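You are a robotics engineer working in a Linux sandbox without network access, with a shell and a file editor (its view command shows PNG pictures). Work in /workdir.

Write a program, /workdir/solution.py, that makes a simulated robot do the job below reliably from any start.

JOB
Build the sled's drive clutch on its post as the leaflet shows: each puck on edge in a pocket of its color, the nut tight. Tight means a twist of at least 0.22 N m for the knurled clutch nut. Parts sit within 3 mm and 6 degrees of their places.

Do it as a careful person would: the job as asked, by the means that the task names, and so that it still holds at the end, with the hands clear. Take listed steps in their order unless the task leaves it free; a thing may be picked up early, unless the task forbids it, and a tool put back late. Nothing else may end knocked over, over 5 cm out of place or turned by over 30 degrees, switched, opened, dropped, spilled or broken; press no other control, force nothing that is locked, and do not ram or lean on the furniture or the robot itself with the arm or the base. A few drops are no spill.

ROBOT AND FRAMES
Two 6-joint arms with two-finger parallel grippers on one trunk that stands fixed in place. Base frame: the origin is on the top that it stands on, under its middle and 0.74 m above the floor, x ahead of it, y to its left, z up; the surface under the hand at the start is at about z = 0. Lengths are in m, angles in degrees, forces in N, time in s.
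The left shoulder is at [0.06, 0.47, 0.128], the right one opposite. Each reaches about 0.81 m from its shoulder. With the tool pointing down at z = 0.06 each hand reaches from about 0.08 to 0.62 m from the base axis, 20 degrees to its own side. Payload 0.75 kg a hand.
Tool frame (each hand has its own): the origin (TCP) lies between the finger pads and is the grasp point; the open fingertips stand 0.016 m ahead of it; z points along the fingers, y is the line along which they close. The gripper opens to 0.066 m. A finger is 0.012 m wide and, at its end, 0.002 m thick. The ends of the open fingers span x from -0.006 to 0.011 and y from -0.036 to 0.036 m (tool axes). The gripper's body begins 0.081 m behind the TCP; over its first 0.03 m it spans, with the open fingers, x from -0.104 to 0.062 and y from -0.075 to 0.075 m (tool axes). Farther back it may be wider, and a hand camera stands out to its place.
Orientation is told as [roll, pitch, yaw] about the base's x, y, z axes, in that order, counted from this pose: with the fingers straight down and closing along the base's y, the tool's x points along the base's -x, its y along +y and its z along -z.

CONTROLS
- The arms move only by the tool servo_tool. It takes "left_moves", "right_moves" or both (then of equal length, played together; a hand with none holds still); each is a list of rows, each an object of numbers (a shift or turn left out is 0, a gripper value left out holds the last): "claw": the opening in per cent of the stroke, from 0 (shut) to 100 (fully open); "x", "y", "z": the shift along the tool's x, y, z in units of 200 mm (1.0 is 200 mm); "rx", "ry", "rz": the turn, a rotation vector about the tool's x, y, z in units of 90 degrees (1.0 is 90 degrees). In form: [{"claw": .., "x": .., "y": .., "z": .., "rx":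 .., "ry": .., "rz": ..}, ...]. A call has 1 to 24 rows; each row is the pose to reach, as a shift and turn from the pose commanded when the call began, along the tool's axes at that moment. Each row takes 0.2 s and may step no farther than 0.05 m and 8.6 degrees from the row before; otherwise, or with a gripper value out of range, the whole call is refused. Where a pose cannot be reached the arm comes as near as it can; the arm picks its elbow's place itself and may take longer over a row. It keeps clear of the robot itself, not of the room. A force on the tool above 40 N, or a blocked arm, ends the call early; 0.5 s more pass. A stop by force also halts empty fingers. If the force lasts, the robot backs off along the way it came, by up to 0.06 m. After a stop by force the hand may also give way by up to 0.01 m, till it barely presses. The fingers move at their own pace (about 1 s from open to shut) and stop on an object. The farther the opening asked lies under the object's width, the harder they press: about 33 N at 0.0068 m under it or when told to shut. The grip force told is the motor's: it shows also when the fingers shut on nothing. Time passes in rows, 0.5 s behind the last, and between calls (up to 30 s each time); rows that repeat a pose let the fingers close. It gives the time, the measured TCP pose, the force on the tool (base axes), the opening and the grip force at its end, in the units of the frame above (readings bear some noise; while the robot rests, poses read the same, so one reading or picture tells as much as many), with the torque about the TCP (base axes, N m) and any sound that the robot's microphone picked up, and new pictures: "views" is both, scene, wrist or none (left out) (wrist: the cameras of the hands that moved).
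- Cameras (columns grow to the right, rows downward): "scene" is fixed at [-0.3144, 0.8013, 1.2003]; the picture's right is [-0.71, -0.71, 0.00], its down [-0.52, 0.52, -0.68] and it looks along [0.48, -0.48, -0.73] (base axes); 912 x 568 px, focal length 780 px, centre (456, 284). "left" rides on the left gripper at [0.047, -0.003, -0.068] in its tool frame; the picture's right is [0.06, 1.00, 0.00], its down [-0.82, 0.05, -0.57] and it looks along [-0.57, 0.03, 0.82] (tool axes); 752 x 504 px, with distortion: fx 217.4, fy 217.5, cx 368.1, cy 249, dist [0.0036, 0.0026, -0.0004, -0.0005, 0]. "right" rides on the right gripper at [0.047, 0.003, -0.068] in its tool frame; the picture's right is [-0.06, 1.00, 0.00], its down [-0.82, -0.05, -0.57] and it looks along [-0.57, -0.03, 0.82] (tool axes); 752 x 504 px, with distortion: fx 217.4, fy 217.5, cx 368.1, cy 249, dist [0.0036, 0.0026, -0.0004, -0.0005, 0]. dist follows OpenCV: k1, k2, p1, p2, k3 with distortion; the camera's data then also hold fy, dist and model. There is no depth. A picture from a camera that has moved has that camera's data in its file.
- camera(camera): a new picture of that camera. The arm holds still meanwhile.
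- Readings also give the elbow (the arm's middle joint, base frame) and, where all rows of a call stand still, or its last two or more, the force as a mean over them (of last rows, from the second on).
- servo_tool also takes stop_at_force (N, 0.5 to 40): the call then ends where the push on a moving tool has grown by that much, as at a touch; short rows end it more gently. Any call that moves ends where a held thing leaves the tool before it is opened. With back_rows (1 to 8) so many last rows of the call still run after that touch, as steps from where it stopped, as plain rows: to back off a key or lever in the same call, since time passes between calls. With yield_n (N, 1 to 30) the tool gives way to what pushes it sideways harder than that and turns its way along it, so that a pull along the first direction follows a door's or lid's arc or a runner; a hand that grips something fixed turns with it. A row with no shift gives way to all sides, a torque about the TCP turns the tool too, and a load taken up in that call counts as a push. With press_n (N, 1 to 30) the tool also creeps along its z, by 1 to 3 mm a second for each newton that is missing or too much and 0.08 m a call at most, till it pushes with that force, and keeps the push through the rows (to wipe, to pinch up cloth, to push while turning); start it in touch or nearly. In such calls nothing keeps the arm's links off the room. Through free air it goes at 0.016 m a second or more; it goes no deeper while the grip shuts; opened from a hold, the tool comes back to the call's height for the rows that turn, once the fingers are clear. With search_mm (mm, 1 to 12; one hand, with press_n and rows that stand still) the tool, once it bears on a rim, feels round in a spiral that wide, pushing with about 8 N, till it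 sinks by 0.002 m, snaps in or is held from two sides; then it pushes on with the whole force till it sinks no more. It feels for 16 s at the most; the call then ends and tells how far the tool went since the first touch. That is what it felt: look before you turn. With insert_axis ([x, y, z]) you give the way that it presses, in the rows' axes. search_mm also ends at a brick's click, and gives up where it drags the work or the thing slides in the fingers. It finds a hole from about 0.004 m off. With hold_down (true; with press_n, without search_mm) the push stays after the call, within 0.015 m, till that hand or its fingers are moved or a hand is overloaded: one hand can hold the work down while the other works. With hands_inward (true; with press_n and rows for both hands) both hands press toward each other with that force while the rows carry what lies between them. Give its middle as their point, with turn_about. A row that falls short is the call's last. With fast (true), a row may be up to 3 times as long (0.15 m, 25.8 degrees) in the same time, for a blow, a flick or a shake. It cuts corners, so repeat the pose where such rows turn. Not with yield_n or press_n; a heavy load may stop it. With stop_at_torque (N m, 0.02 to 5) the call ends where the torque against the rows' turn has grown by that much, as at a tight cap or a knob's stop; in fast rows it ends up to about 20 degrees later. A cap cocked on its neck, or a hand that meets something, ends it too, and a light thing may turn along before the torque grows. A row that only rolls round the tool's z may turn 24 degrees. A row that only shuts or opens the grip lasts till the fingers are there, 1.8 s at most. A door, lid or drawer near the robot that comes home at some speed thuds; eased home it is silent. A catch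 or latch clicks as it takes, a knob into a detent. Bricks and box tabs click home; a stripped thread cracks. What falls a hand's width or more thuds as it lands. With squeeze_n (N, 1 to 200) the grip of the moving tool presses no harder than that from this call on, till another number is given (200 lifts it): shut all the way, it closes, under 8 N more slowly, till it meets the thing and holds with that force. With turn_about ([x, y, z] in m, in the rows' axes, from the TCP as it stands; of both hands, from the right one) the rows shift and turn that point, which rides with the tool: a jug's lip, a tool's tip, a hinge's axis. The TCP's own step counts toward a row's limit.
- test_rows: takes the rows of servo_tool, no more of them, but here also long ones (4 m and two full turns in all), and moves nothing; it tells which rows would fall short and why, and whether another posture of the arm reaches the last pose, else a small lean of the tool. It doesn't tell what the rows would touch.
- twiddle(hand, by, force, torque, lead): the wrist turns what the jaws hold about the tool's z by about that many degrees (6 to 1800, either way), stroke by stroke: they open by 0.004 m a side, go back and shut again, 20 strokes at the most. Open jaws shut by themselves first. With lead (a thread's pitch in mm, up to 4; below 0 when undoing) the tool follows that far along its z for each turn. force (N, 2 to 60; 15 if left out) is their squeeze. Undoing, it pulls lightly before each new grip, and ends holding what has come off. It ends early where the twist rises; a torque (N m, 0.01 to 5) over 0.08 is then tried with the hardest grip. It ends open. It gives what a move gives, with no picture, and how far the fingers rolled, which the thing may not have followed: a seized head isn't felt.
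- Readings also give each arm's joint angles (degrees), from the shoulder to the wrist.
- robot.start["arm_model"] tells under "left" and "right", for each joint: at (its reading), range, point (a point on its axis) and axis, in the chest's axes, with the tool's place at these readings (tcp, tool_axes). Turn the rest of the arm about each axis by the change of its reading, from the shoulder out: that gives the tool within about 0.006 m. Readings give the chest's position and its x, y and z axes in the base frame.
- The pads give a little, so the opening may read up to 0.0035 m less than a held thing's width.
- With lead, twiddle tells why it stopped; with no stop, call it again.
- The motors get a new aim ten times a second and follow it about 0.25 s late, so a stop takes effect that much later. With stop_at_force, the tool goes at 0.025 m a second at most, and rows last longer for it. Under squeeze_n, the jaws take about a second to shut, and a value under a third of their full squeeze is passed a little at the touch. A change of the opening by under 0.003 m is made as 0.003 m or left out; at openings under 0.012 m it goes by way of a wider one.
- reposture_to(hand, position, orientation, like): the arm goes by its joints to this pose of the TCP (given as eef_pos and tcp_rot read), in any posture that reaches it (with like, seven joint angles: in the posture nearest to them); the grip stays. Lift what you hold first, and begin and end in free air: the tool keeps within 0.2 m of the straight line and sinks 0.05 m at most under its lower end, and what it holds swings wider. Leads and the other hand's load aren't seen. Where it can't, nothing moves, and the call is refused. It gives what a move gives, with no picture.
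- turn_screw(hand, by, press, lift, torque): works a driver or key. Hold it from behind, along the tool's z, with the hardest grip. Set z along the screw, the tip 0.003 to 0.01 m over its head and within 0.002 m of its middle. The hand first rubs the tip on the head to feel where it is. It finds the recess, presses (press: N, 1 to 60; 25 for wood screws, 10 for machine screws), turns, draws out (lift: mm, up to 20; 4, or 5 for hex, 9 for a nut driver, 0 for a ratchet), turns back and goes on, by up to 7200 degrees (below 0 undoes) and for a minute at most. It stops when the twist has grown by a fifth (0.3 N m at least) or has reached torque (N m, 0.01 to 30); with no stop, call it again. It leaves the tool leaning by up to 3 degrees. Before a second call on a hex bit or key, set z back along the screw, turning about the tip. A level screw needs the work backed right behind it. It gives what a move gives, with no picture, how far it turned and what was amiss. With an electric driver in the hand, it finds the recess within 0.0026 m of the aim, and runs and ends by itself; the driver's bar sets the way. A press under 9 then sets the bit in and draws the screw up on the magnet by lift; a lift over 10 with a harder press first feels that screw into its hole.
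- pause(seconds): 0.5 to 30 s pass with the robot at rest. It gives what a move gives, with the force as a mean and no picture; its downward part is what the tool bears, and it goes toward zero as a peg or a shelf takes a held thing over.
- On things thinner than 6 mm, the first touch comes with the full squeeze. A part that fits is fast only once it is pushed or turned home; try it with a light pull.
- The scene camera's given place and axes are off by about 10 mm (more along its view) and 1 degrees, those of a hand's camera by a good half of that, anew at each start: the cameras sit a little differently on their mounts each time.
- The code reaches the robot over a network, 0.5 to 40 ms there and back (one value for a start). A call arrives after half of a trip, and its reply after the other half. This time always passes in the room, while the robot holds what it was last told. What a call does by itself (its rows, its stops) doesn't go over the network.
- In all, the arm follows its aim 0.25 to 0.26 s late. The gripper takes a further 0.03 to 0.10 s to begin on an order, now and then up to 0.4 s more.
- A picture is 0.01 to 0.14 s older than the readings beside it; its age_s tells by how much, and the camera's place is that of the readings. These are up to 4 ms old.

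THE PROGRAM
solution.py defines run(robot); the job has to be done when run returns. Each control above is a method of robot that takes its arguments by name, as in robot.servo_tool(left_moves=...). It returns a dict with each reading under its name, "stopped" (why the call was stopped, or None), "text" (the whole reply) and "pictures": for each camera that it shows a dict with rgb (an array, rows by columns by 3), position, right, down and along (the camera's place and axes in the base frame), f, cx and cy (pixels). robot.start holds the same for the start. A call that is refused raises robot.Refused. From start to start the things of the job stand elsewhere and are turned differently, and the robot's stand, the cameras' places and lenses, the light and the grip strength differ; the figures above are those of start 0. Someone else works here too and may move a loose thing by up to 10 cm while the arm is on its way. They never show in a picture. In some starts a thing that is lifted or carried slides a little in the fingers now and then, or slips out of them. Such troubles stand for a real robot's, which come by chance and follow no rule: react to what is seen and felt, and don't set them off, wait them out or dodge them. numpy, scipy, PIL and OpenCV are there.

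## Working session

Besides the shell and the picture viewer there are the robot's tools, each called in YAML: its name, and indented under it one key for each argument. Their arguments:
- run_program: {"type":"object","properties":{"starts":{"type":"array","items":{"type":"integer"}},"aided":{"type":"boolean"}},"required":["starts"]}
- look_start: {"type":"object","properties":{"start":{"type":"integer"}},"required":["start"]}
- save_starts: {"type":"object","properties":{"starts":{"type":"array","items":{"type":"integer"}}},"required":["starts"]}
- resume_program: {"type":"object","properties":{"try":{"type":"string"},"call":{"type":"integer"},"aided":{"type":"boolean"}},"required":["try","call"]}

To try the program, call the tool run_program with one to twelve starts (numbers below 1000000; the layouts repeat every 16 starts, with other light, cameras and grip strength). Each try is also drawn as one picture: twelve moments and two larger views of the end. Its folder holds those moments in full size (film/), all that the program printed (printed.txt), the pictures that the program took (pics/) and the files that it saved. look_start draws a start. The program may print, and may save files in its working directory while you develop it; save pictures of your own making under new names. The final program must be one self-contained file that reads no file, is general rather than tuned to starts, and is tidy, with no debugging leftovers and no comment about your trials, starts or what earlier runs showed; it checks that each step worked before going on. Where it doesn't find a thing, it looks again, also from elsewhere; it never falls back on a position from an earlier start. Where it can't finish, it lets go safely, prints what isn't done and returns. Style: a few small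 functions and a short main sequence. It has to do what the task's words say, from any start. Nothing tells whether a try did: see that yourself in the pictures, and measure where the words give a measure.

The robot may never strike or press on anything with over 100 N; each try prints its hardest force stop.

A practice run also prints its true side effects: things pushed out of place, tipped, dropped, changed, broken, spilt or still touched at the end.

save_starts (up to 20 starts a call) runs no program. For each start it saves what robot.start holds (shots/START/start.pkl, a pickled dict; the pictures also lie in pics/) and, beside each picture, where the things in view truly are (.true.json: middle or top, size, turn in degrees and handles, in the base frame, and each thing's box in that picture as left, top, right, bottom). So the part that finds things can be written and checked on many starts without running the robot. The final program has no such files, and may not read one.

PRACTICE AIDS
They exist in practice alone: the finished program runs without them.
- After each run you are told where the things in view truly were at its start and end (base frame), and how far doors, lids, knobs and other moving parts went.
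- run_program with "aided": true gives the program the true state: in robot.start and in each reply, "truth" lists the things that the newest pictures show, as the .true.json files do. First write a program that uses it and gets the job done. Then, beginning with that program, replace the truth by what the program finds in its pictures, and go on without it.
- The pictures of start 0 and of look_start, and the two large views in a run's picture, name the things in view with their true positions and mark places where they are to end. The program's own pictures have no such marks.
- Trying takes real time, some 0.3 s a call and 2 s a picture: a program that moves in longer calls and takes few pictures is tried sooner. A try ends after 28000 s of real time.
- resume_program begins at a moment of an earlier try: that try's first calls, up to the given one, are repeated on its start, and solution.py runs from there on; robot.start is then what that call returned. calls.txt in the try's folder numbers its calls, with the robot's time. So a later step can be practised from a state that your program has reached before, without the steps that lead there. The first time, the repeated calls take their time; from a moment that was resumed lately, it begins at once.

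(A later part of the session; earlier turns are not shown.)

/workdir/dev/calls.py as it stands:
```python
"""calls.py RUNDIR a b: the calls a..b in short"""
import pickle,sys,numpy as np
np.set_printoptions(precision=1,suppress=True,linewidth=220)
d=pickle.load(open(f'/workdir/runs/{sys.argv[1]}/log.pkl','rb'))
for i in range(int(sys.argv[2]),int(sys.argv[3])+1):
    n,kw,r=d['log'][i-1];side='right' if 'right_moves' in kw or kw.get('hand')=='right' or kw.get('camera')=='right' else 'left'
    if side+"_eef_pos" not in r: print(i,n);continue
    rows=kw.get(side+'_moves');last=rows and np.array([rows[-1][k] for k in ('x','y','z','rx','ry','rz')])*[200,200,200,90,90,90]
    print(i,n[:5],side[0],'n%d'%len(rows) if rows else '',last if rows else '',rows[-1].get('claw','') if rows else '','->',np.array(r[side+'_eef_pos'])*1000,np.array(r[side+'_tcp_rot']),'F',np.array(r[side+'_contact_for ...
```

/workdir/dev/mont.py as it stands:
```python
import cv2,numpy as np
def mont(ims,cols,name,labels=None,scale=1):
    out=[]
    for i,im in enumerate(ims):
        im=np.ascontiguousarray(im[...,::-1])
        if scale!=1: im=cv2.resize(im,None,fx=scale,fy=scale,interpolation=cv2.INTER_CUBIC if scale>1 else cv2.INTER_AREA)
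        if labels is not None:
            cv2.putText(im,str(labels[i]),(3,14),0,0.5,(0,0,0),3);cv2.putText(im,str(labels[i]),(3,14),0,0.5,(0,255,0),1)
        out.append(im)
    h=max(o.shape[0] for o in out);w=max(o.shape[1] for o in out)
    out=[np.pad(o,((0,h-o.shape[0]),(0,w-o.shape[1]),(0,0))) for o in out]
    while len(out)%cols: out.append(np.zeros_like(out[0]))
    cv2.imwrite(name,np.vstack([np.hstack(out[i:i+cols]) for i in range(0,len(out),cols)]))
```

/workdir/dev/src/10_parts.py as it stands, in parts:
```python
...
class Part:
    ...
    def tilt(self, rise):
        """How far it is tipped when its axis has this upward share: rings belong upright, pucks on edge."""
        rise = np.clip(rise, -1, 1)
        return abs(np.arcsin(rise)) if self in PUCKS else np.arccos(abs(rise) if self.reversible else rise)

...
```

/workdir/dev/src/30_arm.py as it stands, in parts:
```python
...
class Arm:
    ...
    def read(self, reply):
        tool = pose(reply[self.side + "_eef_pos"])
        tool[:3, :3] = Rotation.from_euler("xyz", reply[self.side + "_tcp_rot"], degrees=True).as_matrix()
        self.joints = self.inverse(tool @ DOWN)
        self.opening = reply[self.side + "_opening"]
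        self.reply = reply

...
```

```bash
cd /workdir; cat runs/045_start3020/printed.txt | head -40; cut -c1-220 runs/045_start3020/dev.txt | head -150
```

```text
Mishap: the white thrust washer isn't in its place
Mishap: the white thrust washer has no room around it
Mishap: the white thrust washer isn't where it was
Mishap: the white thrust washer isn't where it was
Mishap: the white thrust washer has no room around it
Mishap: the white thrust washer isn't where it was
Mishap: the white thrust washer isn't where it was
Mishap: the white thrust washer isn't where it was
Mishap: the white thrust washer isn't where it was
Mishap: the white thrust washer isn't where it was
Mishap: the white thrust washer isn't where it was
Mishap: the white thrust washer isn't where it was
Mishap: the white thrust washer isn't where it was
Mishap: the white thrust washer has no room around it
Mishap: the white thrust washer isn't where it was
Mishap: the white thrust washer isn't where it was
Mishap: the white thrust washer isn't where it was
Mishap: the white thrust washer has no room around it
Mishap: the white thrust washer has no room around it
Mishap: the white thrust washer has no room around it
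Stopped, because a step went wrong again and again. Not done: white thrust washer, sliding sheave, black spring seat, clutch spring, black spring seat, red puck, blue puck, red puck, blue puck, red puck, blue puck, stepped collar, clutch cover, steel washer, clutch nut, tightening the nut.
cpu 1839 calls 1325 time 4900 checkpoint [1]
  stack #11 [352.3  78.1   0.4] tilt [-0.6 -0.2] yaw -0.1 m0.73
  stack #12 [350.4  78.3   0.1] tilt [-0.6  0.4] yaw 0.0 m0.74
  stack #13 [351.   77.7   0.3] tilt [-0.6 -0.1] yaw -0.0 m0.67
  stack #14 [351.6  79.4  -0.4] tilt [-0.1 -0.3] yaw -0.0 m0.74
  stack #15 [351.3  79.5  -0.2] tilt [-0.2  0.3] yaw 0.0 m0.73
  stack #16 [351.6  78.2  -0.1] tilt [-0.3 -0.2] yaw -0.0 m0.67
  seen #17 red puck [310.8 -60.   17.1] tilt 94 m0.45 TRUE [305 -55] z19 tilt90
  seen #18 red puck [309.9 -58.   19.3] tilt 89 m0.81 TRUE [305 -55] z19 tilt90
  gripped right [1.3 0.  3.1] open 14.9 tipz 22.4 lean 0 F29
  aside right [105.  -25.   17.4] got [105.4 -23.4  18.9] [-0.1  1.2 -0.1]
  checkpoint ===== 0 call 64 t 162
  seen #19 bronze bushing [400.  180.7   0.7] tilt 1 m0.65 TRUE [398 180] z0 tilt0
  gripped left [ 0.3  0.2 13.2] open 34.7 tipz 13.9 lean 0 F29
  held #20 shift [ 0.  -0.1 -1.2] turn [ 0.2  1.7 -0. ] m0.64 open 34.7
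  stack #20 [351.5  78.2   0.1] tilt [-0.3 -0.2] yaw -0.0 m0.60
  sighted [ 18.9 -25.1] z169.2 tilt [ 1.4 -1.4] TRUE [ 19. -24.] z167 tilt2
  held #21 shift [-0.2  0.2  0.5] turn [-0.5 -0.3  0. ] m0.65 open 34.7
  stack #21 [351.6  78.2   0.3] tilt [-0.2 -0.2] yaw 0.0 m0.65
  sighted [0.7 0.1] z138.0 tilt [-0.6 -0.1] TRUE [1. 1.] z137 tilt1
  settled [ 0.1 -0.4] z138.1 tilt [-0.7 -0.1] call 80
  through [ 0.4 -0.5] z123.6 tilt [ 0.3 -1.3] TRUE [-0.  0.] z123 tilt1
  held #22 shift [-0.2 -0.   0.4] turn [-0.5  0.1  0. ] m0.59 open 34.7
  low [0.7 0.4] z51.5 tilt [-0.1  0.1] call 83
  stack #23 [351.4  78.1  -0.1] tilt [-0.2 -0.3] yaw 0.0 m0.62
  seated #23 bronze bushing [-0.  -0.   0.7] a2 m0.78 TRUE [349  80] z36 tilt0
  checkpoint ===== 1 call 88 t 220
  seen #24 white thrust washer [520.2 -59.8  18. ] tilt 1 m0.80 TRUE [515 -55] z14 tilt0
  gripped right [-1.5 -0.  -4.5] open 42.7 tipz 13.3 lean 20 F29
  aside right [105.   65.    1.6] got [105.5  67.    5.6] [-0.9  2.5  0.2]
  seen #25 white thrust washer [103.   67.5  -0.5] tilt 1 m0.70 TRUE [101  67] z0 tilt0
  gripped left [ 1.3  0.  -0.3] open 42.2 tipz -0.8 lean 0 F28
  held #26 shift [-0.8  0.   0.6] turn [ 0.1 -3.   0. ] m0.63 open 42.2
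  stack #26 [351.3  78.1   0.1] tilt [-0.3 -0.2] yaw 0.0 m0.60
  sighted [ 18.1 -24.7] z169.3 tilt [-1.8  2.3] TRUE [ 18. -24.] z168 tilt0
  held #27 shift [-0.1  0.1  0.3] turn [ 0.2 -0.3  0. ] m0.68 open 42.2
  stack #27 [351.5  78.1  -0.2] tilt [-0.2 -0.1] yaw 0.0 m0.59
  sighted [1.9 0. ] z139.6 tilt [-0.1  0.6] TRUE [2. 0.] z138 tilt3
  settled [ 0.1 -0.2] z138.0 tilt [ 0.5 -0.2] call 133
  through [ 0.6 -0.2] z125.7 tilt [ 1.4 -1.5] TRUE [-0.  0.] z119 tilt14
  held #28 shift [0.1 0.3 0.5] turn [ 0.7  8.6 -0. ] m0.56 open 42.2
  low [ 0.6 -0.2] z125.7 tilt [ 1.4 -1.5] call 135
  stack #29 [351.5  77.8  -0. ] tilt [-0.2 -0.2] yaw 0.0 m0.41
  seated #29 white thrust washer [ 1.  -1.5 -0.1] a1 m0.22 TRUE [350  80] z117 tilt18
  stack #30 [351.4  78.6  -0.4] tilt [-0.1 -0.1] yaw 0.0 m0.48
  seated #30 white thrust washer [ 1.1  2.6 -0.6] a1 m0.24 TRUE [350  80] z117 tilt18
  stack #31 [350.9  77.7   0.2] tilt [-0.5 -0.2] yaw 0.0 m0.44
  seated #31 white thrust washer [ 1.  -1.5 -0.2] a1 m0.21 TRUE [350  80] z117 tilt18
  MISHAP 144 the white thrust washer isn't in its place
  stack #32 [351.3  78.   -0.3] tilt [-0.3 -0.3] yaw -0.0 m0.44
  seated #32 white thrust washer [-1.8 -2.7 -0.6] a1 m0.23 TRUE [350  80] z117 tilt18
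  stack #33 [351.3  78.7  -0.2] tilt [-0.1 -0.2] yaw -0.0 m0.48
  seated #33 white thrust washer [ 1.2  2.8 -0.5] a1 m0.22 TRUE [350  80] z117 tilt18
  stack #34 [350.9  78.1  -0.2] tilt [-0.4 -0.2] yaw -0.0 m0.44
  seated #34 white thrust washer [ 0.9 -1.6 -0.1] a1 m0.24 TRUE [350  80] z117 tilt18
  caught #36 [353.9  76.6 120.5] tilt 0 m0.47 merit 0.47
  caught #36 [371.4  54.3  40. ] tilt 16 m0.74 merit 0.62
  new [353.9  76.6 120.5] now 0.47 before 0.14
  new [371.4  54.3  40. ] now 0.76 before 0.30
  found #36 white thrust washer [371.4  54.3  40. ] tilt 16 m0.74 TRUE [350  80] z117 tilt18
  MISHAP 159 the white thrust washer has no room around it
  stack #37 [351.4  77.8  -0.3] tilt [-0.3 -0.3] yaw -0.0 m0.44
  seated #37 white thrust washer [-1.7 -2.7 -0.7] a1 m0.28 TRUE [350  80] z117 tilt18
  stack #38 [351.5  78.5  -0. ] tilt [-0.1 -0.1] yaw -0.0 m0.49
  seated #38 white thrust washer [ 1.1  2.8 -0.5] a1 m0.26 TRUE [350  80] z117 tilt18
  stack #39 [350.8  77.7   0.3] tilt [-0.5 -0.3] yaw -0.0 m0.41
  seated #39 white thrust washer [-2.  -1.  -0.2] a1 m0.21 TRUE [350  80] z117 tilt18
  caught #41 [353.2  77.1 124.4] tilt 0 m0.46 merit 0.46
  caught #41 [369.6  55.7  36. ] tilt 6 m0.43 merit 0.43
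  new [353.2  77.1 124.4] now 0.46 before 0.21
  found #41 white thrust washer [353.2  77.1 124.4] tilt 0 m0.46 TRUE [350  80] z117 tilt18
  seen #42 white thrust washer [354.7  76.2 113.9] tilt 2 m0.43 TRUE [350  80] z117 tilt18
  MISHAP 176 the white thrust washer isn't where it was
  stack #43 [351.4  78.1  -0.2] tilt [-0.2 -0.3] yaw -0.0 m0.45
  seated #43 white thrust washer [-1.2 -2.3 -0.2] a1 m0.22 TRUE [350  80] z117 tilt18
  stack #44 [351.4  78.6  -0.1] tilt [-0.2 -0.1] yaw -0.0 m0.46
  seated #44 white thrust washer [ 1.4  2.9 -0.6] a1 m0.22 TRUE [350  80] z117 tilt18
  stack #45 [350.9  77.7  -0.1] tilt [-0.5 -0.2] yaw -0.0 m0.45
  seated #45 white thrust washer [-2.3 -0.9 -0.5] a1 m0.22 TRUE [350  80] z117 tilt18
  found #46 white thrust washer [514.4 -34.3   8.9] tilt 18 m0.48 TRUE [350  80] z117 tilt18
  seen #47 white thrust washer [509.7 -25.3  16.2] tilt 42 m0.18 TRUE [350  80] z117 tilt18
  MISHAP 192 the white thrust washer isn't where it was
  caught #53 [353.2  77.2 124.5] tilt 0 m0.44 merit 0.44
  caught #53 [372.5  55.5  40.8] tilt 15 m0.73 merit 0.61
  new [353.2  77.2 124.5] now 0.44 before 0.21
  new [372.5  55.5  40.8] now 0.71 before 0.31
  found #53 white thrust washer [372.5  55.5  40.8] tilt 15 m0.73 TRUE [350  80] z117 tilt18
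  MISHAP 213 the white thrust washer has no room around it
  stack #54 [351.7  78.    0. ] tilt [-0.3 -0.3] yaw -0.0 m0.43
  seated #54 white thrust washer [ 0.1 -2.2 -0.2] a1 m0.19 TRUE [350  80] z117 tilt18
  stack #55 [351.4  78.6  -0.2] tilt [-0.1 -0.1] yaw -0.0 m0.48
  seated #55 white thrust washer [ 1.2  2.8 -0.6] a1 m0.25 TRUE [350  80] z117 tilt18
  stack #56 [350.9  77.4  -0.1] tilt [-0.6 -0.2] yaw -0.0 m0.45
  seated #56 white thrust washer [-2.1 -1.  -0.3] a1 m0.22 TRUE [350  80] z117 tilt18
  caught #58 [353.5  77.1 123.4] tilt 0 m0.48 merit 0.48
  caught #58 [376.2  56.1  45.7] tilt 37 m0.44 merit 0.32
  new [353.5  77.1 123.4] now 0.48 before 0.19
  caught #59 [351.1  79.2 123.5] tilt 0 m0.47 merit 0.47
  caught #59 [338.5 137.9  29.4] tilt 0 m0.14 merit 0.14
  new [351.1  79.2 123.5] now 0.48 before 0.20
  caught #60 [351.3  78.  132.1] tilt 1 m0.53 merit 0.53
  caught #60 [306.3  55.9  29.9] tilt 0 m0.22 merit 0.22
  new [351.3  78.  132.1] now 0.40 before 0.20
  caught #61 [352.7  77.4 125.6] tilt 0 m0.41 merit 0.41
  caught #61 [374.   59.7  45.5] tilt 40 m0.29 merit 0.17
  new [352.7  77.4 125.6] now 0.46 before 0.22
  caught #89 [353.7  76.8 120.9] tilt 0 m0.42 merit 0.42
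  caught #89 [376.6  53.9  45.7] tilt 34 m0.35 merit 0.23
  new [353.7  76.8 120.9] now 0.42 before 0.16
  found #89 white thrust washer [353.7  76.8 120.9] tilt 0 m0.42 TRUE [350  80] z117 tilt18
  seen #90 white thrust washer [352.5  75.6 118.2] tilt 0 m0.39 TRUE [350  80] z117 tilt18
  MISHAP 315 the white thrust washer isn't where it was
  stack #91 [351.4  78.3  -0.2] tilt [-0.3 -0.3] yaw -0.0 m0.44
  seated #91 white thrust washer [-1.7 -2.8 -0.7] a1 m0.27 TRUE [350  80] z117 tilt18
  stack #92 [351.6  78.8  -0.2] tilt [-0.1 -0.1] yaw -0.0 m0.48
  seated #92 white thrust washer [ 0.9  3.2 -0.6] a1 m0.23 TRUE [350  80] z117 tilt18
  stack #93 [350.6  77.9  -0.2] tilt [-0.4 -0.2] yaw -0.0 m0.47
  seated #93 white thrust washer [-0.2 -1.8  0.1] a1 m0.22 TRUE [350  80] z117 tilt18
  caught #95 [353.6  77.3 123.4] tilt 0 m0.46 merit 0.46
  caught #95 [370.9  56.   41.2] tilt 13 m0.70 merit 0.58
  new [353.6  77.3 123.4] now 0.46 before 0.19
  new [370.9  56.   41.2] now 0.75 before 0.20
  caught #96 [351.6  79.4 120.5] tilt 0 m0.45 merit 0.45
  caught #96 [365.6 113.7  39.2] tilt 25 m0.26 merit 0.14
  new [351.6  79.4 120.5] now 0.45 before 0.14
  caught #97 [351.6  77.8 132.8] tilt 0 m0.54 merit 0.54
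  caught #97 [305.   56.5  29.2] tilt 0 m0.20 merit 0.20
  new [351.6  77.8 132.8] now 0.36 before 0.21
  caught #98 [354.4  76.8 113.8] tilt 0 m0.47 merit 0.47
  caught #98 [374.2  59.5  45. ] tilt 40 m0.41 merit 0.29
  new [354.4  76.8 113.8] now 0.40 before 0.13
  found #99 white thrust washer [487.3 -24.6  21.3] tilt 89 m0.47 TRUE [350  80] z117 tilt18
  seen #100 white thrust washer [503.3 -30.8  15.9] tilt 90 m0.24 TRUE [350  80] z117 tilt18
  MISHAP 344 the white thrust washer isn't where it was
  caught #105 [353.5  77.  123. ] tilt 0 m0.46 merit 0.46
  caught #105 [369.7  56.4  41.9] tilt 5 m0.48 merit 0.48
  new [353.5  77.  123. ] now 0.46 before 0.19
  caught #106 [352.4  80.1 114.9] tilt 0 m0.44 merit 0.44
  caught #106 [347.2 139.2  28.5] tilt 0 m0.12 merit 0.12
  new [352.4  80.1 114.9] now 0.41 before 0.12
  caught #107 [351.5  77.9 132.1] tilt 1 m0.54 merit 0.54
  caught #107 [329.5  62.9  45.8] tilt 49 m0.42 merit 0.30
  new [351.5  77.9 132.1] now 0.36 before 0.19
  caught #108 [355.1  76.4 112. ] tilt 0 m0.47 merit 0.47
  caught #108 [374.6  55.9  38.1] tilt 23 m0.39 merit 0.27
  new [355.1  76.4 112. ] now 0.41 before 0.17
  found #134 white thrust washer [ 508.  -117.7   26.8] tilt 89 m0.47 TRUE [350  80] z117 tilt18
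  seen #135 white thrust washer [ 514.7 -130.8    6.8] tilt 14 m0.39 TRUE [350  80] z117 tilt18
  MISHAP 456 the white thrust washer isn't where it was
  caught #143 [353.9  76.7 120.1] tilt 0 m0.45 merit 0.45
  caught #143 [369.6  52.3  37.6] tilt 17 m0.60 merit 0.48
```

```bash
cd /workdir/dev; cat ev.py | head -60; cat off.py | head -80; cat wrap.py
```

```text
"""ev.py RUNDIR idx... : overlays of the logged fits"""
from off import *
def show(r,idx,out='/workdir/v/ev.png',cols=3,sc=3,pad=25,tags=None):
    P={p.name:p for p in RINGS+PUCKS};ims=[]
    for i in idx:
        v=r.view(i);items=[(P[n].outline,pl) for tag,j,n,pl in r.d['events'] if j==i and (tags is None or tag in tags)]
        im=overlay(v,items,sc=sc,pad=pad).copy();cv2.putText(im,str(i),(5,20),0,.7,(255,255,0),2);ims.append(im)
    mont(ims,cols,out)
if __name__=='__main__':
    tags=os.environ.get('TAGS');show(Run('/workdir/runs/'+sys.argv[1]),[int(a) for a in sys.argv[2:]],tags=tags and tags.split(','),cols=int(os.environ.get('COLS',3)),pad=int(os.environ.get('PAD',25)),sc=int(os.environ.get('SC',3)))
"""offline helpers: load the source and a run's views"""
import glob,pickle,os,sys
sys.path.insert(0,'/workdir/dev')
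from mont import mont
for _f in sorted(glob.glob('/workdir/dev/src/*.py')): exec(compile(open(_f).read(),_f,'exec'))
LOG=lambda *a:None
np.set_printoptions(precision=2,suppress=True,linewidth=200)
class Run:
    def __init__(s,n):
        s.dir=glob.glob('/workdir/runs/%03d_*'%n)[0] if isinstance(n,int) else n
        d=pickle.load(open(s.dir+'/log.pkl','rb'));s.log=d['log'];s.views=d['views'];s.start=d['start'];s.d=d
        s.files=[f for f in sorted(glob.glob(s.dir+'/pics/*.png'),key=lambda f:int(os.path.basename(f).split('_')[0])) if not os.path.basename(f).startswith('000')]
        s.pics=[p for l in s.log for p in l[2].get('pictures',{}).values()]
        s.files=s.files[-len(s.pics):]
        s.greys={};s.by={v['index']:v for v in s.views}
    def pic(s,i): return dict(s.pics[i-1],rgb=cv2.imread(s.files[i-1])[...,::-1].copy())
    def grey(s,side):
        if side not in s.greys: s.greys[side]=np.median([s.pic(v['index'])['rgb'][:200] for v in [v for v in s.views if v['side']==side][:5]],(0,1,2))
        return s.greys[side]
    def view(s,i):
        r=s.by[i];v=View(s.pic(i),r['camera'],r['hand'],r['opening'],r['grey'] if 'grey' in r else s.grey(r['side']));v.mask_fingers();v.joints=r['joints'];v.truth=r['truth'];v.side=r['side'];v.rgb=s.pic(i)['rgb'];v.index=i
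        return v
def overlay(v,items,sc=3,pad=10,gamma=.7,box=None):
    """items: (outline, place[, covers])"""
    U=[v.project(carry(it[1],visible_edges(v,*it)[0])) for it in items]
    im=cv2.resize((255*(v.rgb/255)**gamma).astype(np.uint8),None,fx=sc,fy=sc,interpolation=cv2.INTER_CUBIC)
    for k,uv in enumerate(U):
        for p in (uv+.5)*sc-.5: cv2.circle(im,(int(round(p[0])),int(round(p[1]))),1,[(0,255,0),(255,0,255),(0,255,255)][k%3],-1)
    if box is None:
        u=np.vstack(U) if U and sum(map(len,U)) else np.array([[200,100],[550,300]]);box=[max(0,u[:,0].min()-pad),max(0,u[:,1].min()-pad),u[:,0].max()+pad,u[:,1].max()+pad]
    return im[int(box[1]*sc):int(box[3]*sc),int(box[0]*sc):int(box[2]*sc)]
class FakeRobot:
    def __init__(s,start): s.start=start
    def reposture_to(s,**k): return s.start
def fake_arm(side,s=0):
    return Arm(FakeRobot(pickle.load(open(f'/workdir/shots/{s}/start.pkl','rb'))),side)
import io as _io
def load_bench(r,k):
    class U(pickle.Unpickler):
        def persistent_load(s,k):
            if isinstance(k,tuple):
                v=View(*pickle.loads(k[1]));v.mask_fingers();return v
            return None if k in('robot','reply') else globals()[k[6:]] if k.startswith('class ') else {p.name:p for p in RINGS+PUCKS}[k]
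    b=U(_io.BytesIO(r.d['check'][k][1])).load()[0]
    for a in (b.left,b.right): a.__dict__.setdefault('failed',[])
    b.fixtures=np.vstack([KEEP_OUT,b.fixtures[4:]])
    if np.ndim(b.rail)==0: b.rail=pose((*np.median([t.spot[:2] for t in b.things if t.part in THIN_RINGS]+[(0,0)]*(not any(t.part in THIN_RINGS for t in b.things)),0),0),UP*b.rail)
    return b


# ---- development only
import pickle as _pickle, traceback as _tb, time as _time, io as _io, base64 as _b64, zlib as _z
np.set_printoptions(precision=1, suppress=True, linewidth=250)
_LINES = []
def _say(*a, loud=False):
    t = ' '.join(str(x) for x in a); _LINES.append(t)
    if loud: print(t[:300])
class _Rec:
    def __init__(s, robot):
        s._r = robot; s.Refused = robot.Refused; s.start = robot.start; s.log = []; s.n = globals().get("BASE", 0); s.truth = robot.start.get('truth'); s.t = 0; s.pics = 0
    def __getattr__(s, name):
        f = getattr(s._r, name)
        def g(**kw):
            r = f(**kw); s.n += 1
            if r.get('truth'): s.truth = r['truth']
            s.t = r.get('time', s.t)
            for p in r.get('pictures', {}).values(): s.pics += 1; p['index'] = s.pics
            s.log.append((name, kw, {k: (v if k != 'pictures' else {c: {a: b for a, b in p.items() if a != 'rgb'} for c, p in v.items()}) for k, v in r.items()}))
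            extra = [l for l in r['text'].split('\n') if not l.startswith(('time', 'left_', 'right_', 'chest', 'taken')) and 'joints allow a turn' not in l]
            extra = [l for l in extra if not l.startswith(('stop', 'the commanded'))]
            if extra or r['stopped']: _say('   !!', s.n, name, str(r['stopped'])[:110], [l[:260] for l in extra if not l.startswith(('stop', 'the commanded'))])
            return r
        return g
_views = []
_view_of = Arm.view_of
def _view_of2(self, picture, joints):
    v = _view_of(self, picture, joints); v.index = picture.get('index'); v._pic = picture
    _views.append(dict(index=v.index, side=self.side, joints=joints, camera=v.camera, hand=v.hand, opening=v.opening, grey=v.grey, truth=REC.truth, n=REC.n))
    return v
Arm.view_of = _view_of2
def _parts(): return {p.name: p for p in globals().values() if isinstance(p, Part)}
def _dumps(x):
    class P(_pickle.Pickler):
        def persistent_id(s, o):
            if isinstance(o, Part): return o.name
            if isinstance(o, _Rec): return 'robot'
            if isinstance(o, View): return ('view', _pickle.dumps(({k: (np.uint8(x) if k == 'rgb' else x) for k, x in o._pic.items()}, o.camera, o.hand, o.opening, o.grey)))
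            if isinstance(o, type) and o.__name__ in ('Thing', 'Arm', 'Bench', 'Step'): return 'class ' + o.__name__
            if isinstance(o, dict) and 'text' in o and 'stopped' in o: return 'reply'
    b = _io.BytesIO(); P(b).dump(x); return b.getvalue()
def _loads(b):
    class U(_pickle.Unpickler):
        def persistent_load(s, k):
            if isinstance(k, tuple):
                a = _pickle.loads(k[1]); v = View(*a); v.mask_fingers(); v._pic = a[0]; return v
            return REC if k == 'robot' else REC.start if k == 'reply' else globals()[k[6:]] if k.startswith('class ') else _parts()[k]
    return U(_io.BytesIO(b)).load()
_CHECK = {}; _EVENTS = []
def _true(part, near):
    words = part.name.split(); T = [t for t in REC.truth or [] if all(w in t['name'] for w in words)]
    if not T: return None
    return min(T, key=lambda t: norm(np.array(t['centre']) - near))
def _tt(part, near):
    t = _true(part, near)
    return '' if t is None else 'TRUE %s z%d tilt%d' % (np.round(np.array(t['centre'][:2]) * 1000).astype(int), round((t['centre'][2] if part in PUCKS else t['foot_top_z'][0]) * 1000), t['tilt'])
def _rel(bench, part, near):
    t = _true(part, near); ref = [_true(p, bench.post.spot) for p in [m.part for m in bench.mounted if m.part in (BUSHING, WHITE_WASHER, SHEAVE, COLLAR)]]
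    ref = [r['centre'][:2] for r in ref if r]
    if t is None: return ''
    post = np.round(np.array(ref[0] if ref else t['centre'][:2]) / .05 - (0, .6)) * .05 + (0, .03)
    return 'TRUE %s z%d tilt%d' % ((np.array(t['centre'][:2]) - post) * 1000, round((t['centre'][2] if part in PUCKS else t['foot_top_z'][0]) * 1000), t['tilt'])
def _mid(bench, place, part): return (carry(place, UP * (0 if part in PUCKS else part.height / 2)) - bench.post.place[:3, 3]) * 1000
def LOG(tag, *a):
    o = None
    if tag == 'checkpoint':
        _CHECK[a[1]] = (REC.n, _dumps(a)); o = ('=====', a[1], 'call', REC.n, 't', round(REC.t))
    elif tag == 'seen':
        v, t = a; o = ('#%d' % v.index, t.part.name, t.place[:3, 3] * 1000, 'tilt %d' % (np.arccos(np.clip(t.place[2, 2], -1, 1)) / DEG), 'm%.2f' % t.match, _tt(t.part, t.spot)); _EVENTS.append((tag, v.index, t.part.name, t.place))
    elif tag == 'gripped':
        arm, h = a; o = (arm.side, h.place[:3, 3] * 1000, 'open %.1f' % (arm.opening * 1000), 'tipz %.1f' % (arm.hand[2, 3] * 1000), 'lean %d' % round(angle_between(arm.hand[:3, 2], -UP) / DEG), 'F%d' % arm.reply[arm.side + '_grasp_force'])
    elif tag == 'held':
        v, h, pl, m = a; new = inv(v.hand) @ pl; o = ('#%d' % v.index, 'shift', (new - h.place)[:3, 3] * 1000, 'turn', turn_of(new @ inv(h.place)) / DEG, 'm%.2f' % m, 'open %.1f' % (v.opening * 1000)); _EVENTS.append((tag, v.index, h.part.name, pl))
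    elif tag == 'aside':
        arm, h, hand = a; o = (arm.side, hand[:3, 3] * 1000, 'got', arm.hand[:3, 3] * 1000, np.array(arm.reply[arm.side + '_contact_force']))
    elif tag == 'stack':
        v, pl, m, z = a; o = ('#%d' % v.index, carry(pl, UP * z) * 1000 - (0, 0, z * 1000), 'tilt', pl[:2, 2] / DEG, 'yaw %.1f' % (np.arctan2(pl[1, 0], pl[0, 0]) / DEG), 'm%.2f' % m); _EVENTS.append((tag, v.index, 'post', pl))
    elif tag in ('sighted', 'through', 'settled', 'low'):
        b, v, h, st = a; pl = v.hand @ h.place; P = b.post.place @ st.place
        o = ((inv(P) @ pl)[[0, 2], 3] * 1000 if h.part in PUCKS else _mid(b, pl, h.part)[:2], 'z%.1f' % ((pl - b.post.place)[2, 3] * 1000), 'tilt', (inv(P) @ pl)[:2, 2] / DEG, _rel(b, h.part, pl[:3, 3]) if tag in ('sighted', 'through') else 'call %d' % REC.n)
    elif tag == 'seated':
        v, st, seat, pl, m = a; o = ('#%d' % v.index, st.part.name, (pl - seat)[:3, 3] * 1000, 'a%.0f' % (angle_between(pl[:3, 2], seat[:3, 2]) / DEG), 'm%.2f' % m, _tt(st.part, pl[:3, 3])); _EVENTS.append((tag, v.index, st.part.name, pl))
    elif tag == 'caught':
        v, t = a; o = ('#%d' % v.index, t.middle * 1000, 'tilt %d' % (np.arccos(np.clip(t.place[2, 2], -1, 1)) / DEG), 'm%.2f' % t.match, 'merit %.2f' % merit(v, t)); _EVENTS.append((tag, v.index, t.part.name, t.place))
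    elif tag == 'new':
        v, t, now, before = a; o = (t.middle * 1000, 'now %.2f before %.2f' % (now.match, before.match))
    elif tag == 'found':
        t, = a; o = ('#%d' % REC.pics, t.part.name, t.middle * 1000, 'tilt %d' % (np.arccos(np.clip(t.place[2, 2], -1, 1)) / DEG), 'm%.2f' % t.match, _tt(t.part, t.spot)); _EVENTS.append((tag, REC.pics, t.part.name, t.place))
    elif tag == 'stroke':
        arm, tw, st = a; ax = (arm.hand @ inv(TIPS)); o = (' '.join('%.2f' % t for t in tw[1:]), 'roll %d' % (arm.joints[5] / DEG), 'drift', (ax[:2, 3] - st) * 1000, 'tipz %.1f' % (arm.hand[2, 3] * 1000))
        if REC.start.get('truth'): arm.picture(); t = _true(NUT, ax[:3, 3]); o += (t and (t['yaw'], t['foot_top_z'][0], t['tilt']),)
    elif tag == 'MISHAP': o = (REC.n, str(a[0])[:200])
    else: o = a
    _say(' ', tag, *o)
_run = run
_print = print
def run(robot):
    global REC
    REC = _Rec(robot); t0 = _time.process_time()
    try:
        if 'STATE' in globals(): resume(*_loads(_z.decompress(_b64.b64decode(STATE))))
        else: _run(REC)
    except Exception as e: _say(_tb.format_exc()); print(repr(e))
    print('cpu', round(_time.process_time() - t0), 'calls', REC.n, 'time', round(REC.t), 'checkpoint', list(_CHECK)[-1:])
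    open('dev.txt', 'w').write('\n'.join(_LINES) + '\n')
    _pickle.dump(dict(log=REC.log, views=_views, check=_CHECK, events=_EVENTS, start={k: v for k, v in robot.start.items() if k != 'pictures'}), open('log.pkl', 'wb'))
```

```bash
cd /workdir/dev; python ev.py ../runs/045_start3020 27 28 29 30 31 36 42; python calls.py ../runs/045_start3020 128 140
```

```text
128 servo l n15 [29.6  0.3 32.8 -0.1  2.9 -0. ]  -> [356.   76.6 153.1] [ -0.9   3.1 -53.6] F [ 4.4 -5.   2.2] o42.2  
129 camera
130 servo l n4 [ 0.3 -0.4  1.6  0.   0.5  0.2]  -> [353.6  77.  152.1] [ -0.9   3.9 -53.8] F [-2.1  1.9 -1.6] o42.2  
131 servo l n4 [-0.5 -0.1 -1.4 -0.  -0.2  0. ]  -> [354.   76.  153.6] [ -0.9   3.6 -53.8] F [ 1.  -0.4  1.3] o42.2  
132 servo l n4 [-0.8 -0.2  1.6  0.   0.2 -0. ]  -> [354.6  75.6 151.1] [ -0.9   3.9 -53.8] F [-0.4 -0.9  0.2] o42.2  
133 servo l n4 [ 0.4  0.2 -0.9 -0.   0.2  0. ]  -> [354.3  76.1 151.4] [ -0.9   4.1 -53.8] F [-1.5  1.6 -2.2] o42.2  
134 servo l n10 [-2.   0.4 16.7  0.   1.9 -0. ]  -> [355.   75.9 139. ] [ -0.9   5.7 -53.8] F [0.1 1.2 2.6] o42.2  
135 camera
136 servo l n4 [ 0.4  0.4 -4.6 -0.  -0.4  0. ]  -> [355.   75.8 139.1] [ -0.9   5.6 -53.8] F [ 0.  -0.5  0.9] o42.2  
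137 servo l n6 [-0.  0.  0. -0. -0. -0.] 83.63636363636363 -> [355.   75.7 139.2] [ -0.9   5.6 -53.8] F [ 0.4 -1.3  0.1] o55.2  
138 servo l n10 [  4.8  -1.1 -55.7   0.   -0.1  -0. ]  -> [355.5  74.3 194.7] [ -0.8   5.4 -53.9] F [-1.3  1.9 -2.6] o55.2  
139 servo l n11 [ 1.8 -0.3 10.  -1.2 -5.1 -0.2] 100.0 -> [353.9  76.4 184.5] [  0.    0.4 -53.5] F [ 1.9 -3.6  1.5] o66.0  
140 camera
```

View /workdir/v/ev.png

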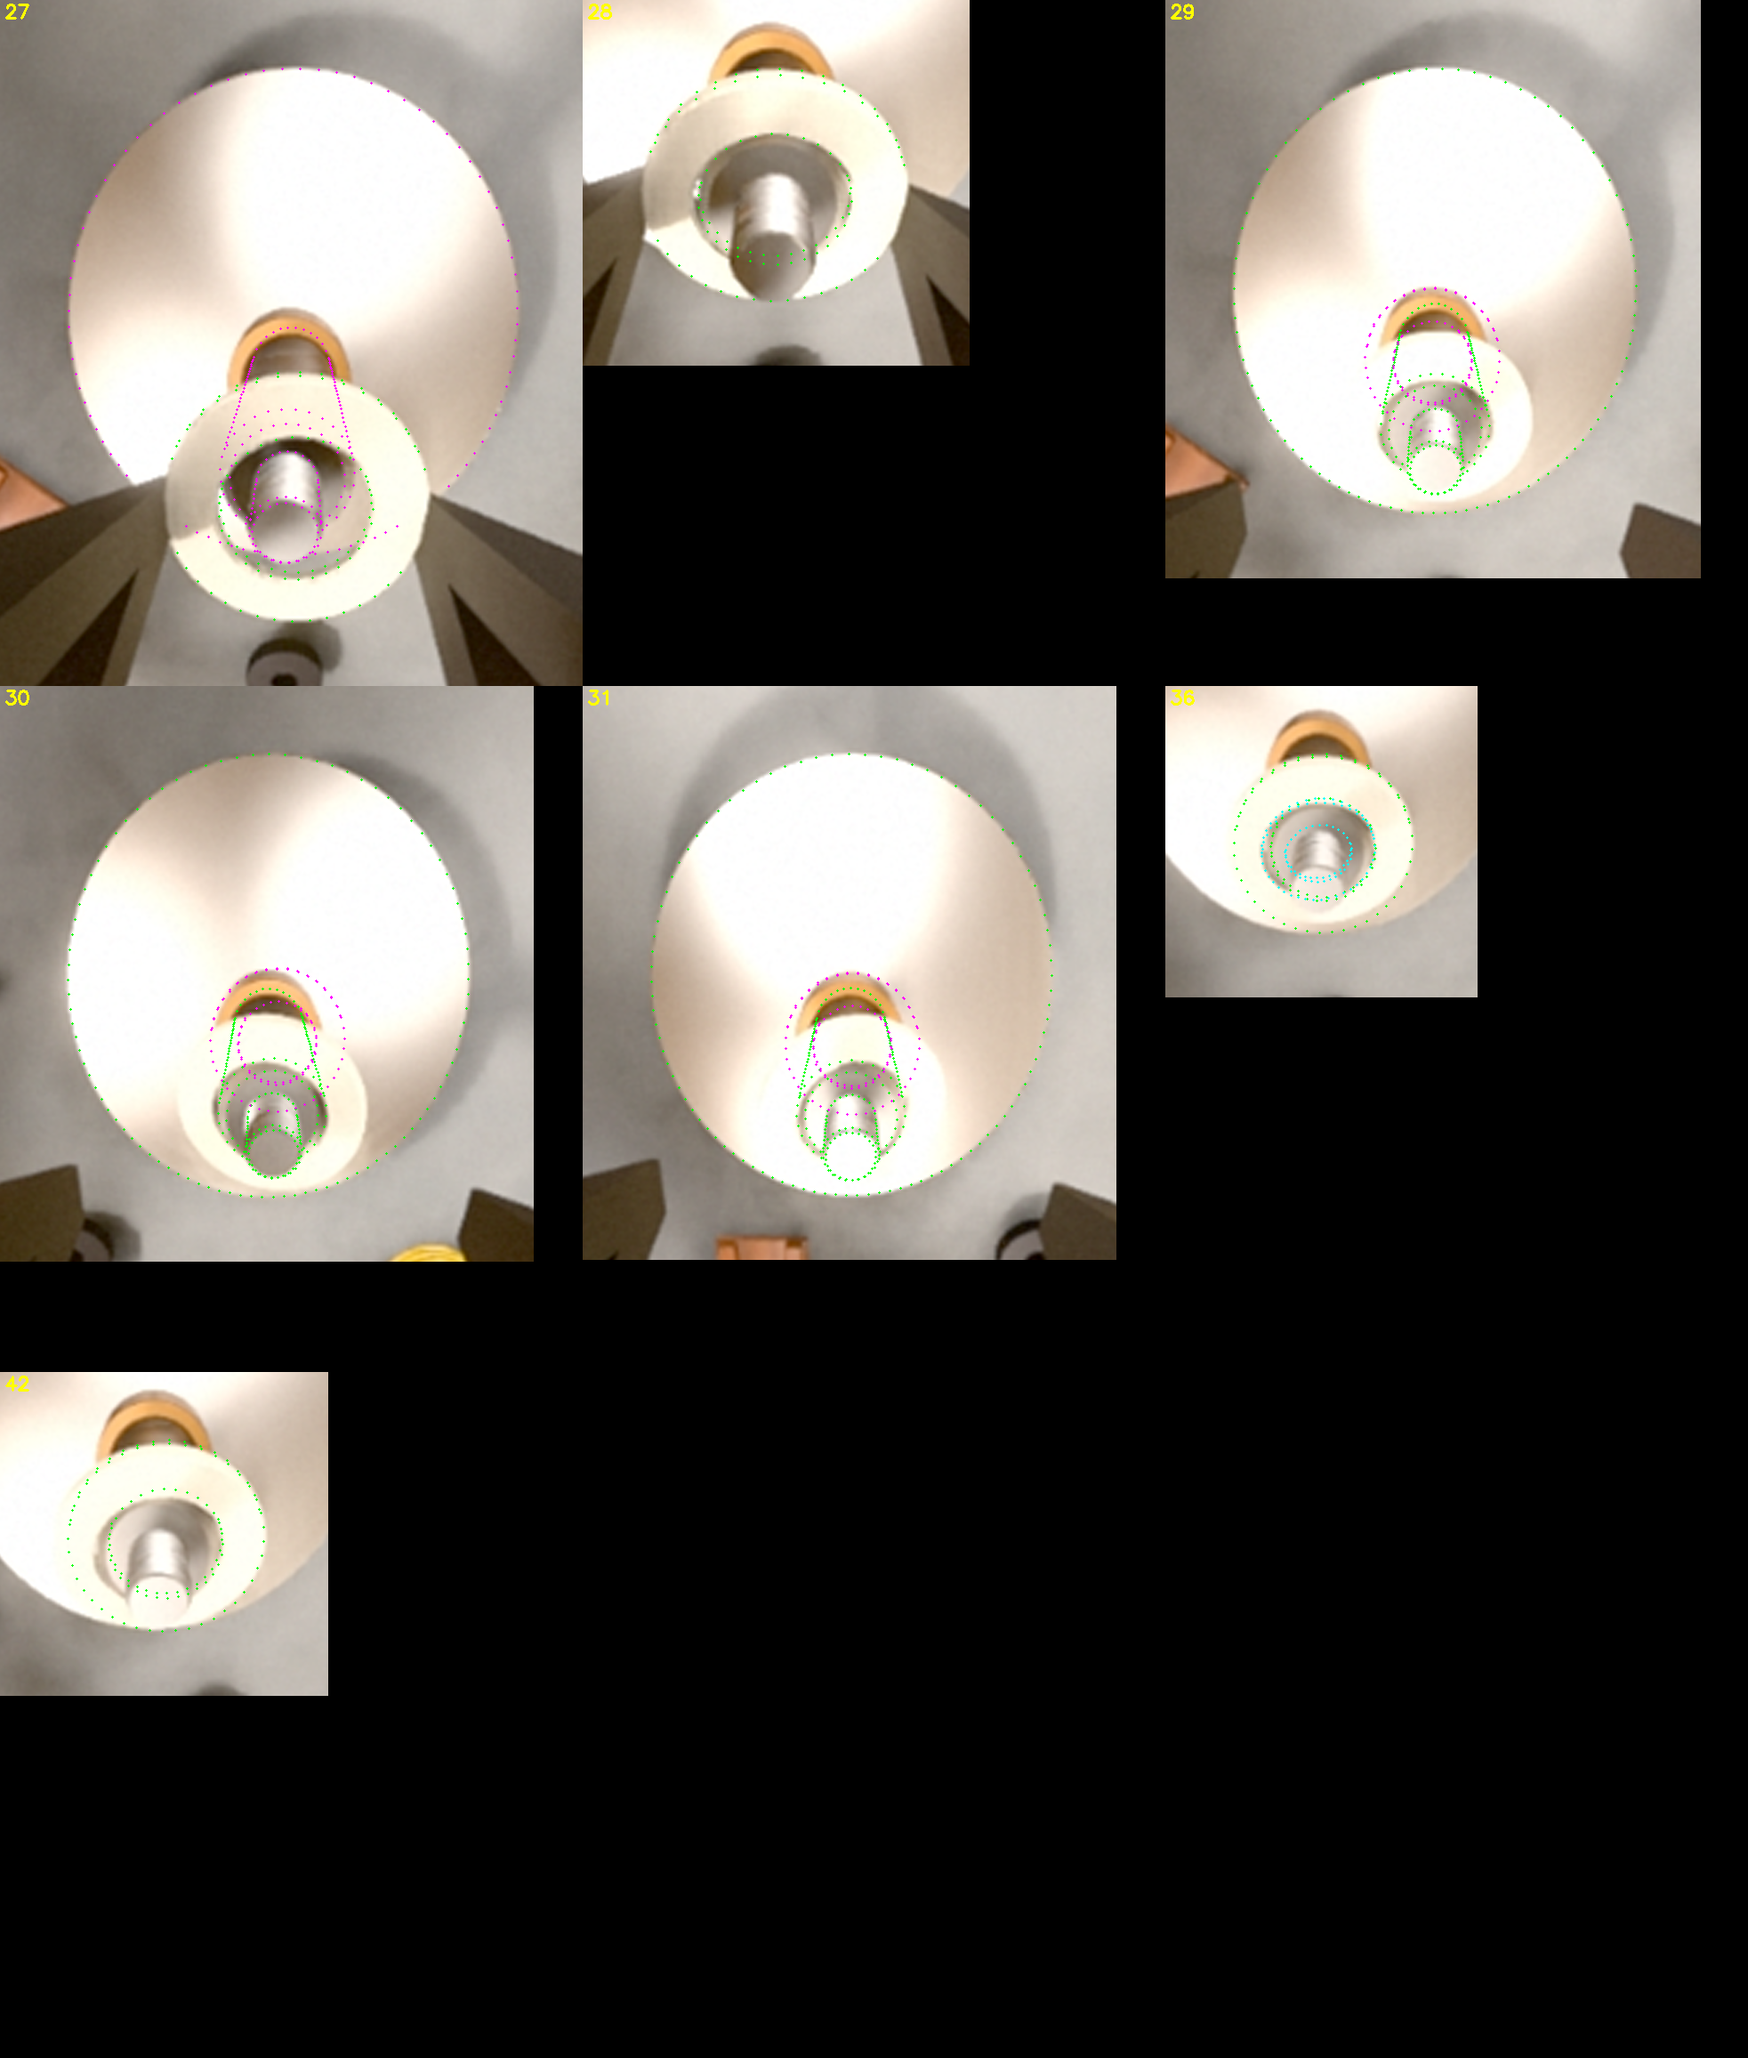

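```bash
cd /workdir; for d in runs/04[345]_*; do grep -h "Mishap" $d/printed.txt | sed "s#^#$(basename $d) #" ; done | awk '{$2="";print}' | sort | uniq -c | cut -c1-150; echo; python - <<'E'
import glob,re
for d in sorted(glob.glob('/workdir/runs/04[345]_*')):
    L=open(d+'/dev.txt').read().split('\n');ck=None;o=[]
    for i,l in enumerate(L):
        if 'checkpoint' in l: ck=int(l.split()[2])
        if ck==1 and l.strip().startswith('through'):
            t=re.search(r'TRUE.*tilt(\d+)',l);h=re.search(r'turn \[(.*?)\]',L[i+1])
            o.append((t and t.group(1),h and h.group(1).split()[1]))
    print(d[-9:],o,end=' | ')
E
```

```text
      1 043_start104  the black spring seat isn't between the fingers
      1 043_start105  the black spring seat isn't where it was
      1 043_start113  the left arm was stopped in row 6 (left hand): the held thing left the tool
      1 043_start113  the white thrust washer isn't where it was
      6 043_start115  the black spring seat has no room around it
      3 043_start115  the steel washer has no room around it
      1 043_start123  the black spring seat isn't where it was
      1 043_start123  the blue puck isn't where it was
      1 043_start124  the left arm was stopped in row 1 (left hand): the held thing left the tool
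      1 043_start124  the white thrust washer isn't between the fingers
      1 043_start124  the white thrust washer isn't where it was
      1 043_start127  the clutch cover isn't where it was
      1 043_start2045  the bronze bushing isn't where it was
      1 043_start2045  the white thrust washer has caught on the post
      1 043_start2048  the right arm was stopped in row 7 (right hand): the held thing left the tool
      1 043_start2048  the white thrust washer has caught on the post
      3 043_start2055  the black spring seat isn't between the fingers
      1 043_start2055  the left arm was stopped in row 6 (left hand): the held thing left the tool
      1 043_start2055  the sliding sheave isn't where it was
      2 044_start3000  the blue puck doesn't show in the fingers
      1 044_start3001  the clutch cover isn't where it was
      1 044_start3001  the right arm was stopped in row 15 (right hand): the held thing left the tool
      1 044_start3001  the right arm was stopped in row 6 (right hand): the held thing left the tool
      2 044_start3002  the white thrust washer isn't between the fingers
      1 044_start3002  the white thrust washer isn't where it was
      1 044_start3005  the bronze bushing isn't where it was
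      1 044_start3006  the bronze bushing isn't where it was
      1 044_start3006  the left arm was stopped in row 5 (left hand): the held thing left the tool
      1 044_start3006  the white thrust washer has caught on the post
      1 044_start3008  the black spring seat can't be found
      2 044_start3008  the black spring seat has no room around it
      1 044_start3008  the left arm was stopped in row 24 (left hand): the held thing left the tool
      1 044_start3008  the left arm was stopped in row 5 (left hand): the held thing left the tool
      1 044_start3008  the left arm was stopped in row 7 (left hand): the held thing left the tool
      1 044_start3008  the right arm was stopped in row 5 (right hand): the force on the tool passed its limit at 54 N (the readings are from after th
      1 044_start3009  the left arm was stopped in row 6 (left hand): the held thing left the tool
      1 044_start3010  the left arm was stopped in row 7 (left hand): the held thing left the tool
      1 044_start3011  the left arm was stopped in row 13 (left hand): the held thing left the tool
      1 044_start3011  the left arm was stopped in row 5 (left hand): the held thing left the tool
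      1 045_start3012  the sliding sheave isn't where it was
      1 045_start3013  the steel washer isn't where it was
      2 045_start3013  the white thrust washer has caught on the post
      1 045_start3019  the left arm was stopped in row 5 (left hand): the held thing left the tool
      6 045_start3020  the white thrust washer has no room around it
      1 045_start3020  the white thrust washer isn't in its place
     13 045_start3020  the white thrust washer isn't where it was
      1 045_start3021  the blue puck isn't between the fingers
      1 045_start3021  the blue puck isn't in its place
      1 045_start3021  the sliding sheave isn't where it was
      1 045_start3022  the clutch nut isn't where it was
      1 045_start3023  the bronze bushing isn't where it was
      2 045_start3023  the steel washer has caught on the post

_start104 [('10', '4.4')] | _start105 [('2', '-1.3')] | _start113 [('3', '-2.2')] | _start115 [] | _start116 [('6', '0.5')] | _start117 [('6', '-1.8')] | _start123 [('3', '-2.6')] | _start124 [('12', '6.4')] | _start127 [('4', '-1.9')] | start2045 [('3', '-9.8'), ('3', '-3.1')] | start2048 [('18', '14.3'), ('11', '3.1')] | start2055 [('3', '-5.7')] | start3000 [('4', '-2.8')] | start3001 [('3', '-2.9')] | start3002 [('5', '-2.2')] | start3003 [('3', '-2.')] | start3004 [('5', '-2.3')] | start3005 [('3', '-2.7')] | start3006 [('24', '22.'), ('5', '-1.8')] | start3007 [('4', '-2.7')] | start3008 [] | start3009 [('4', '-2.1')] | start3010 [('4', '-1.3')] | start3011 [('5', '-2.8')] | start3012 [('8', '0.4')] | start3013 [('19', '15.3'), ('18', '13.6'), ('7', '-0.9')] | start3014 [('6', '-3.')] | start3015 [('4', '-5.8')] | start3016 [('18', '2.5')] | start3017 [('3', '-3.7')] | start3018 [('5', '-1.5')] | start3019 [('7', '1.9')] | start3020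 [('14', '8.6')] | start3021 [('3', '-2.8')] | start3022 [('4', '-1.8')] | start3023 [('6', '-1.2')] | 
```

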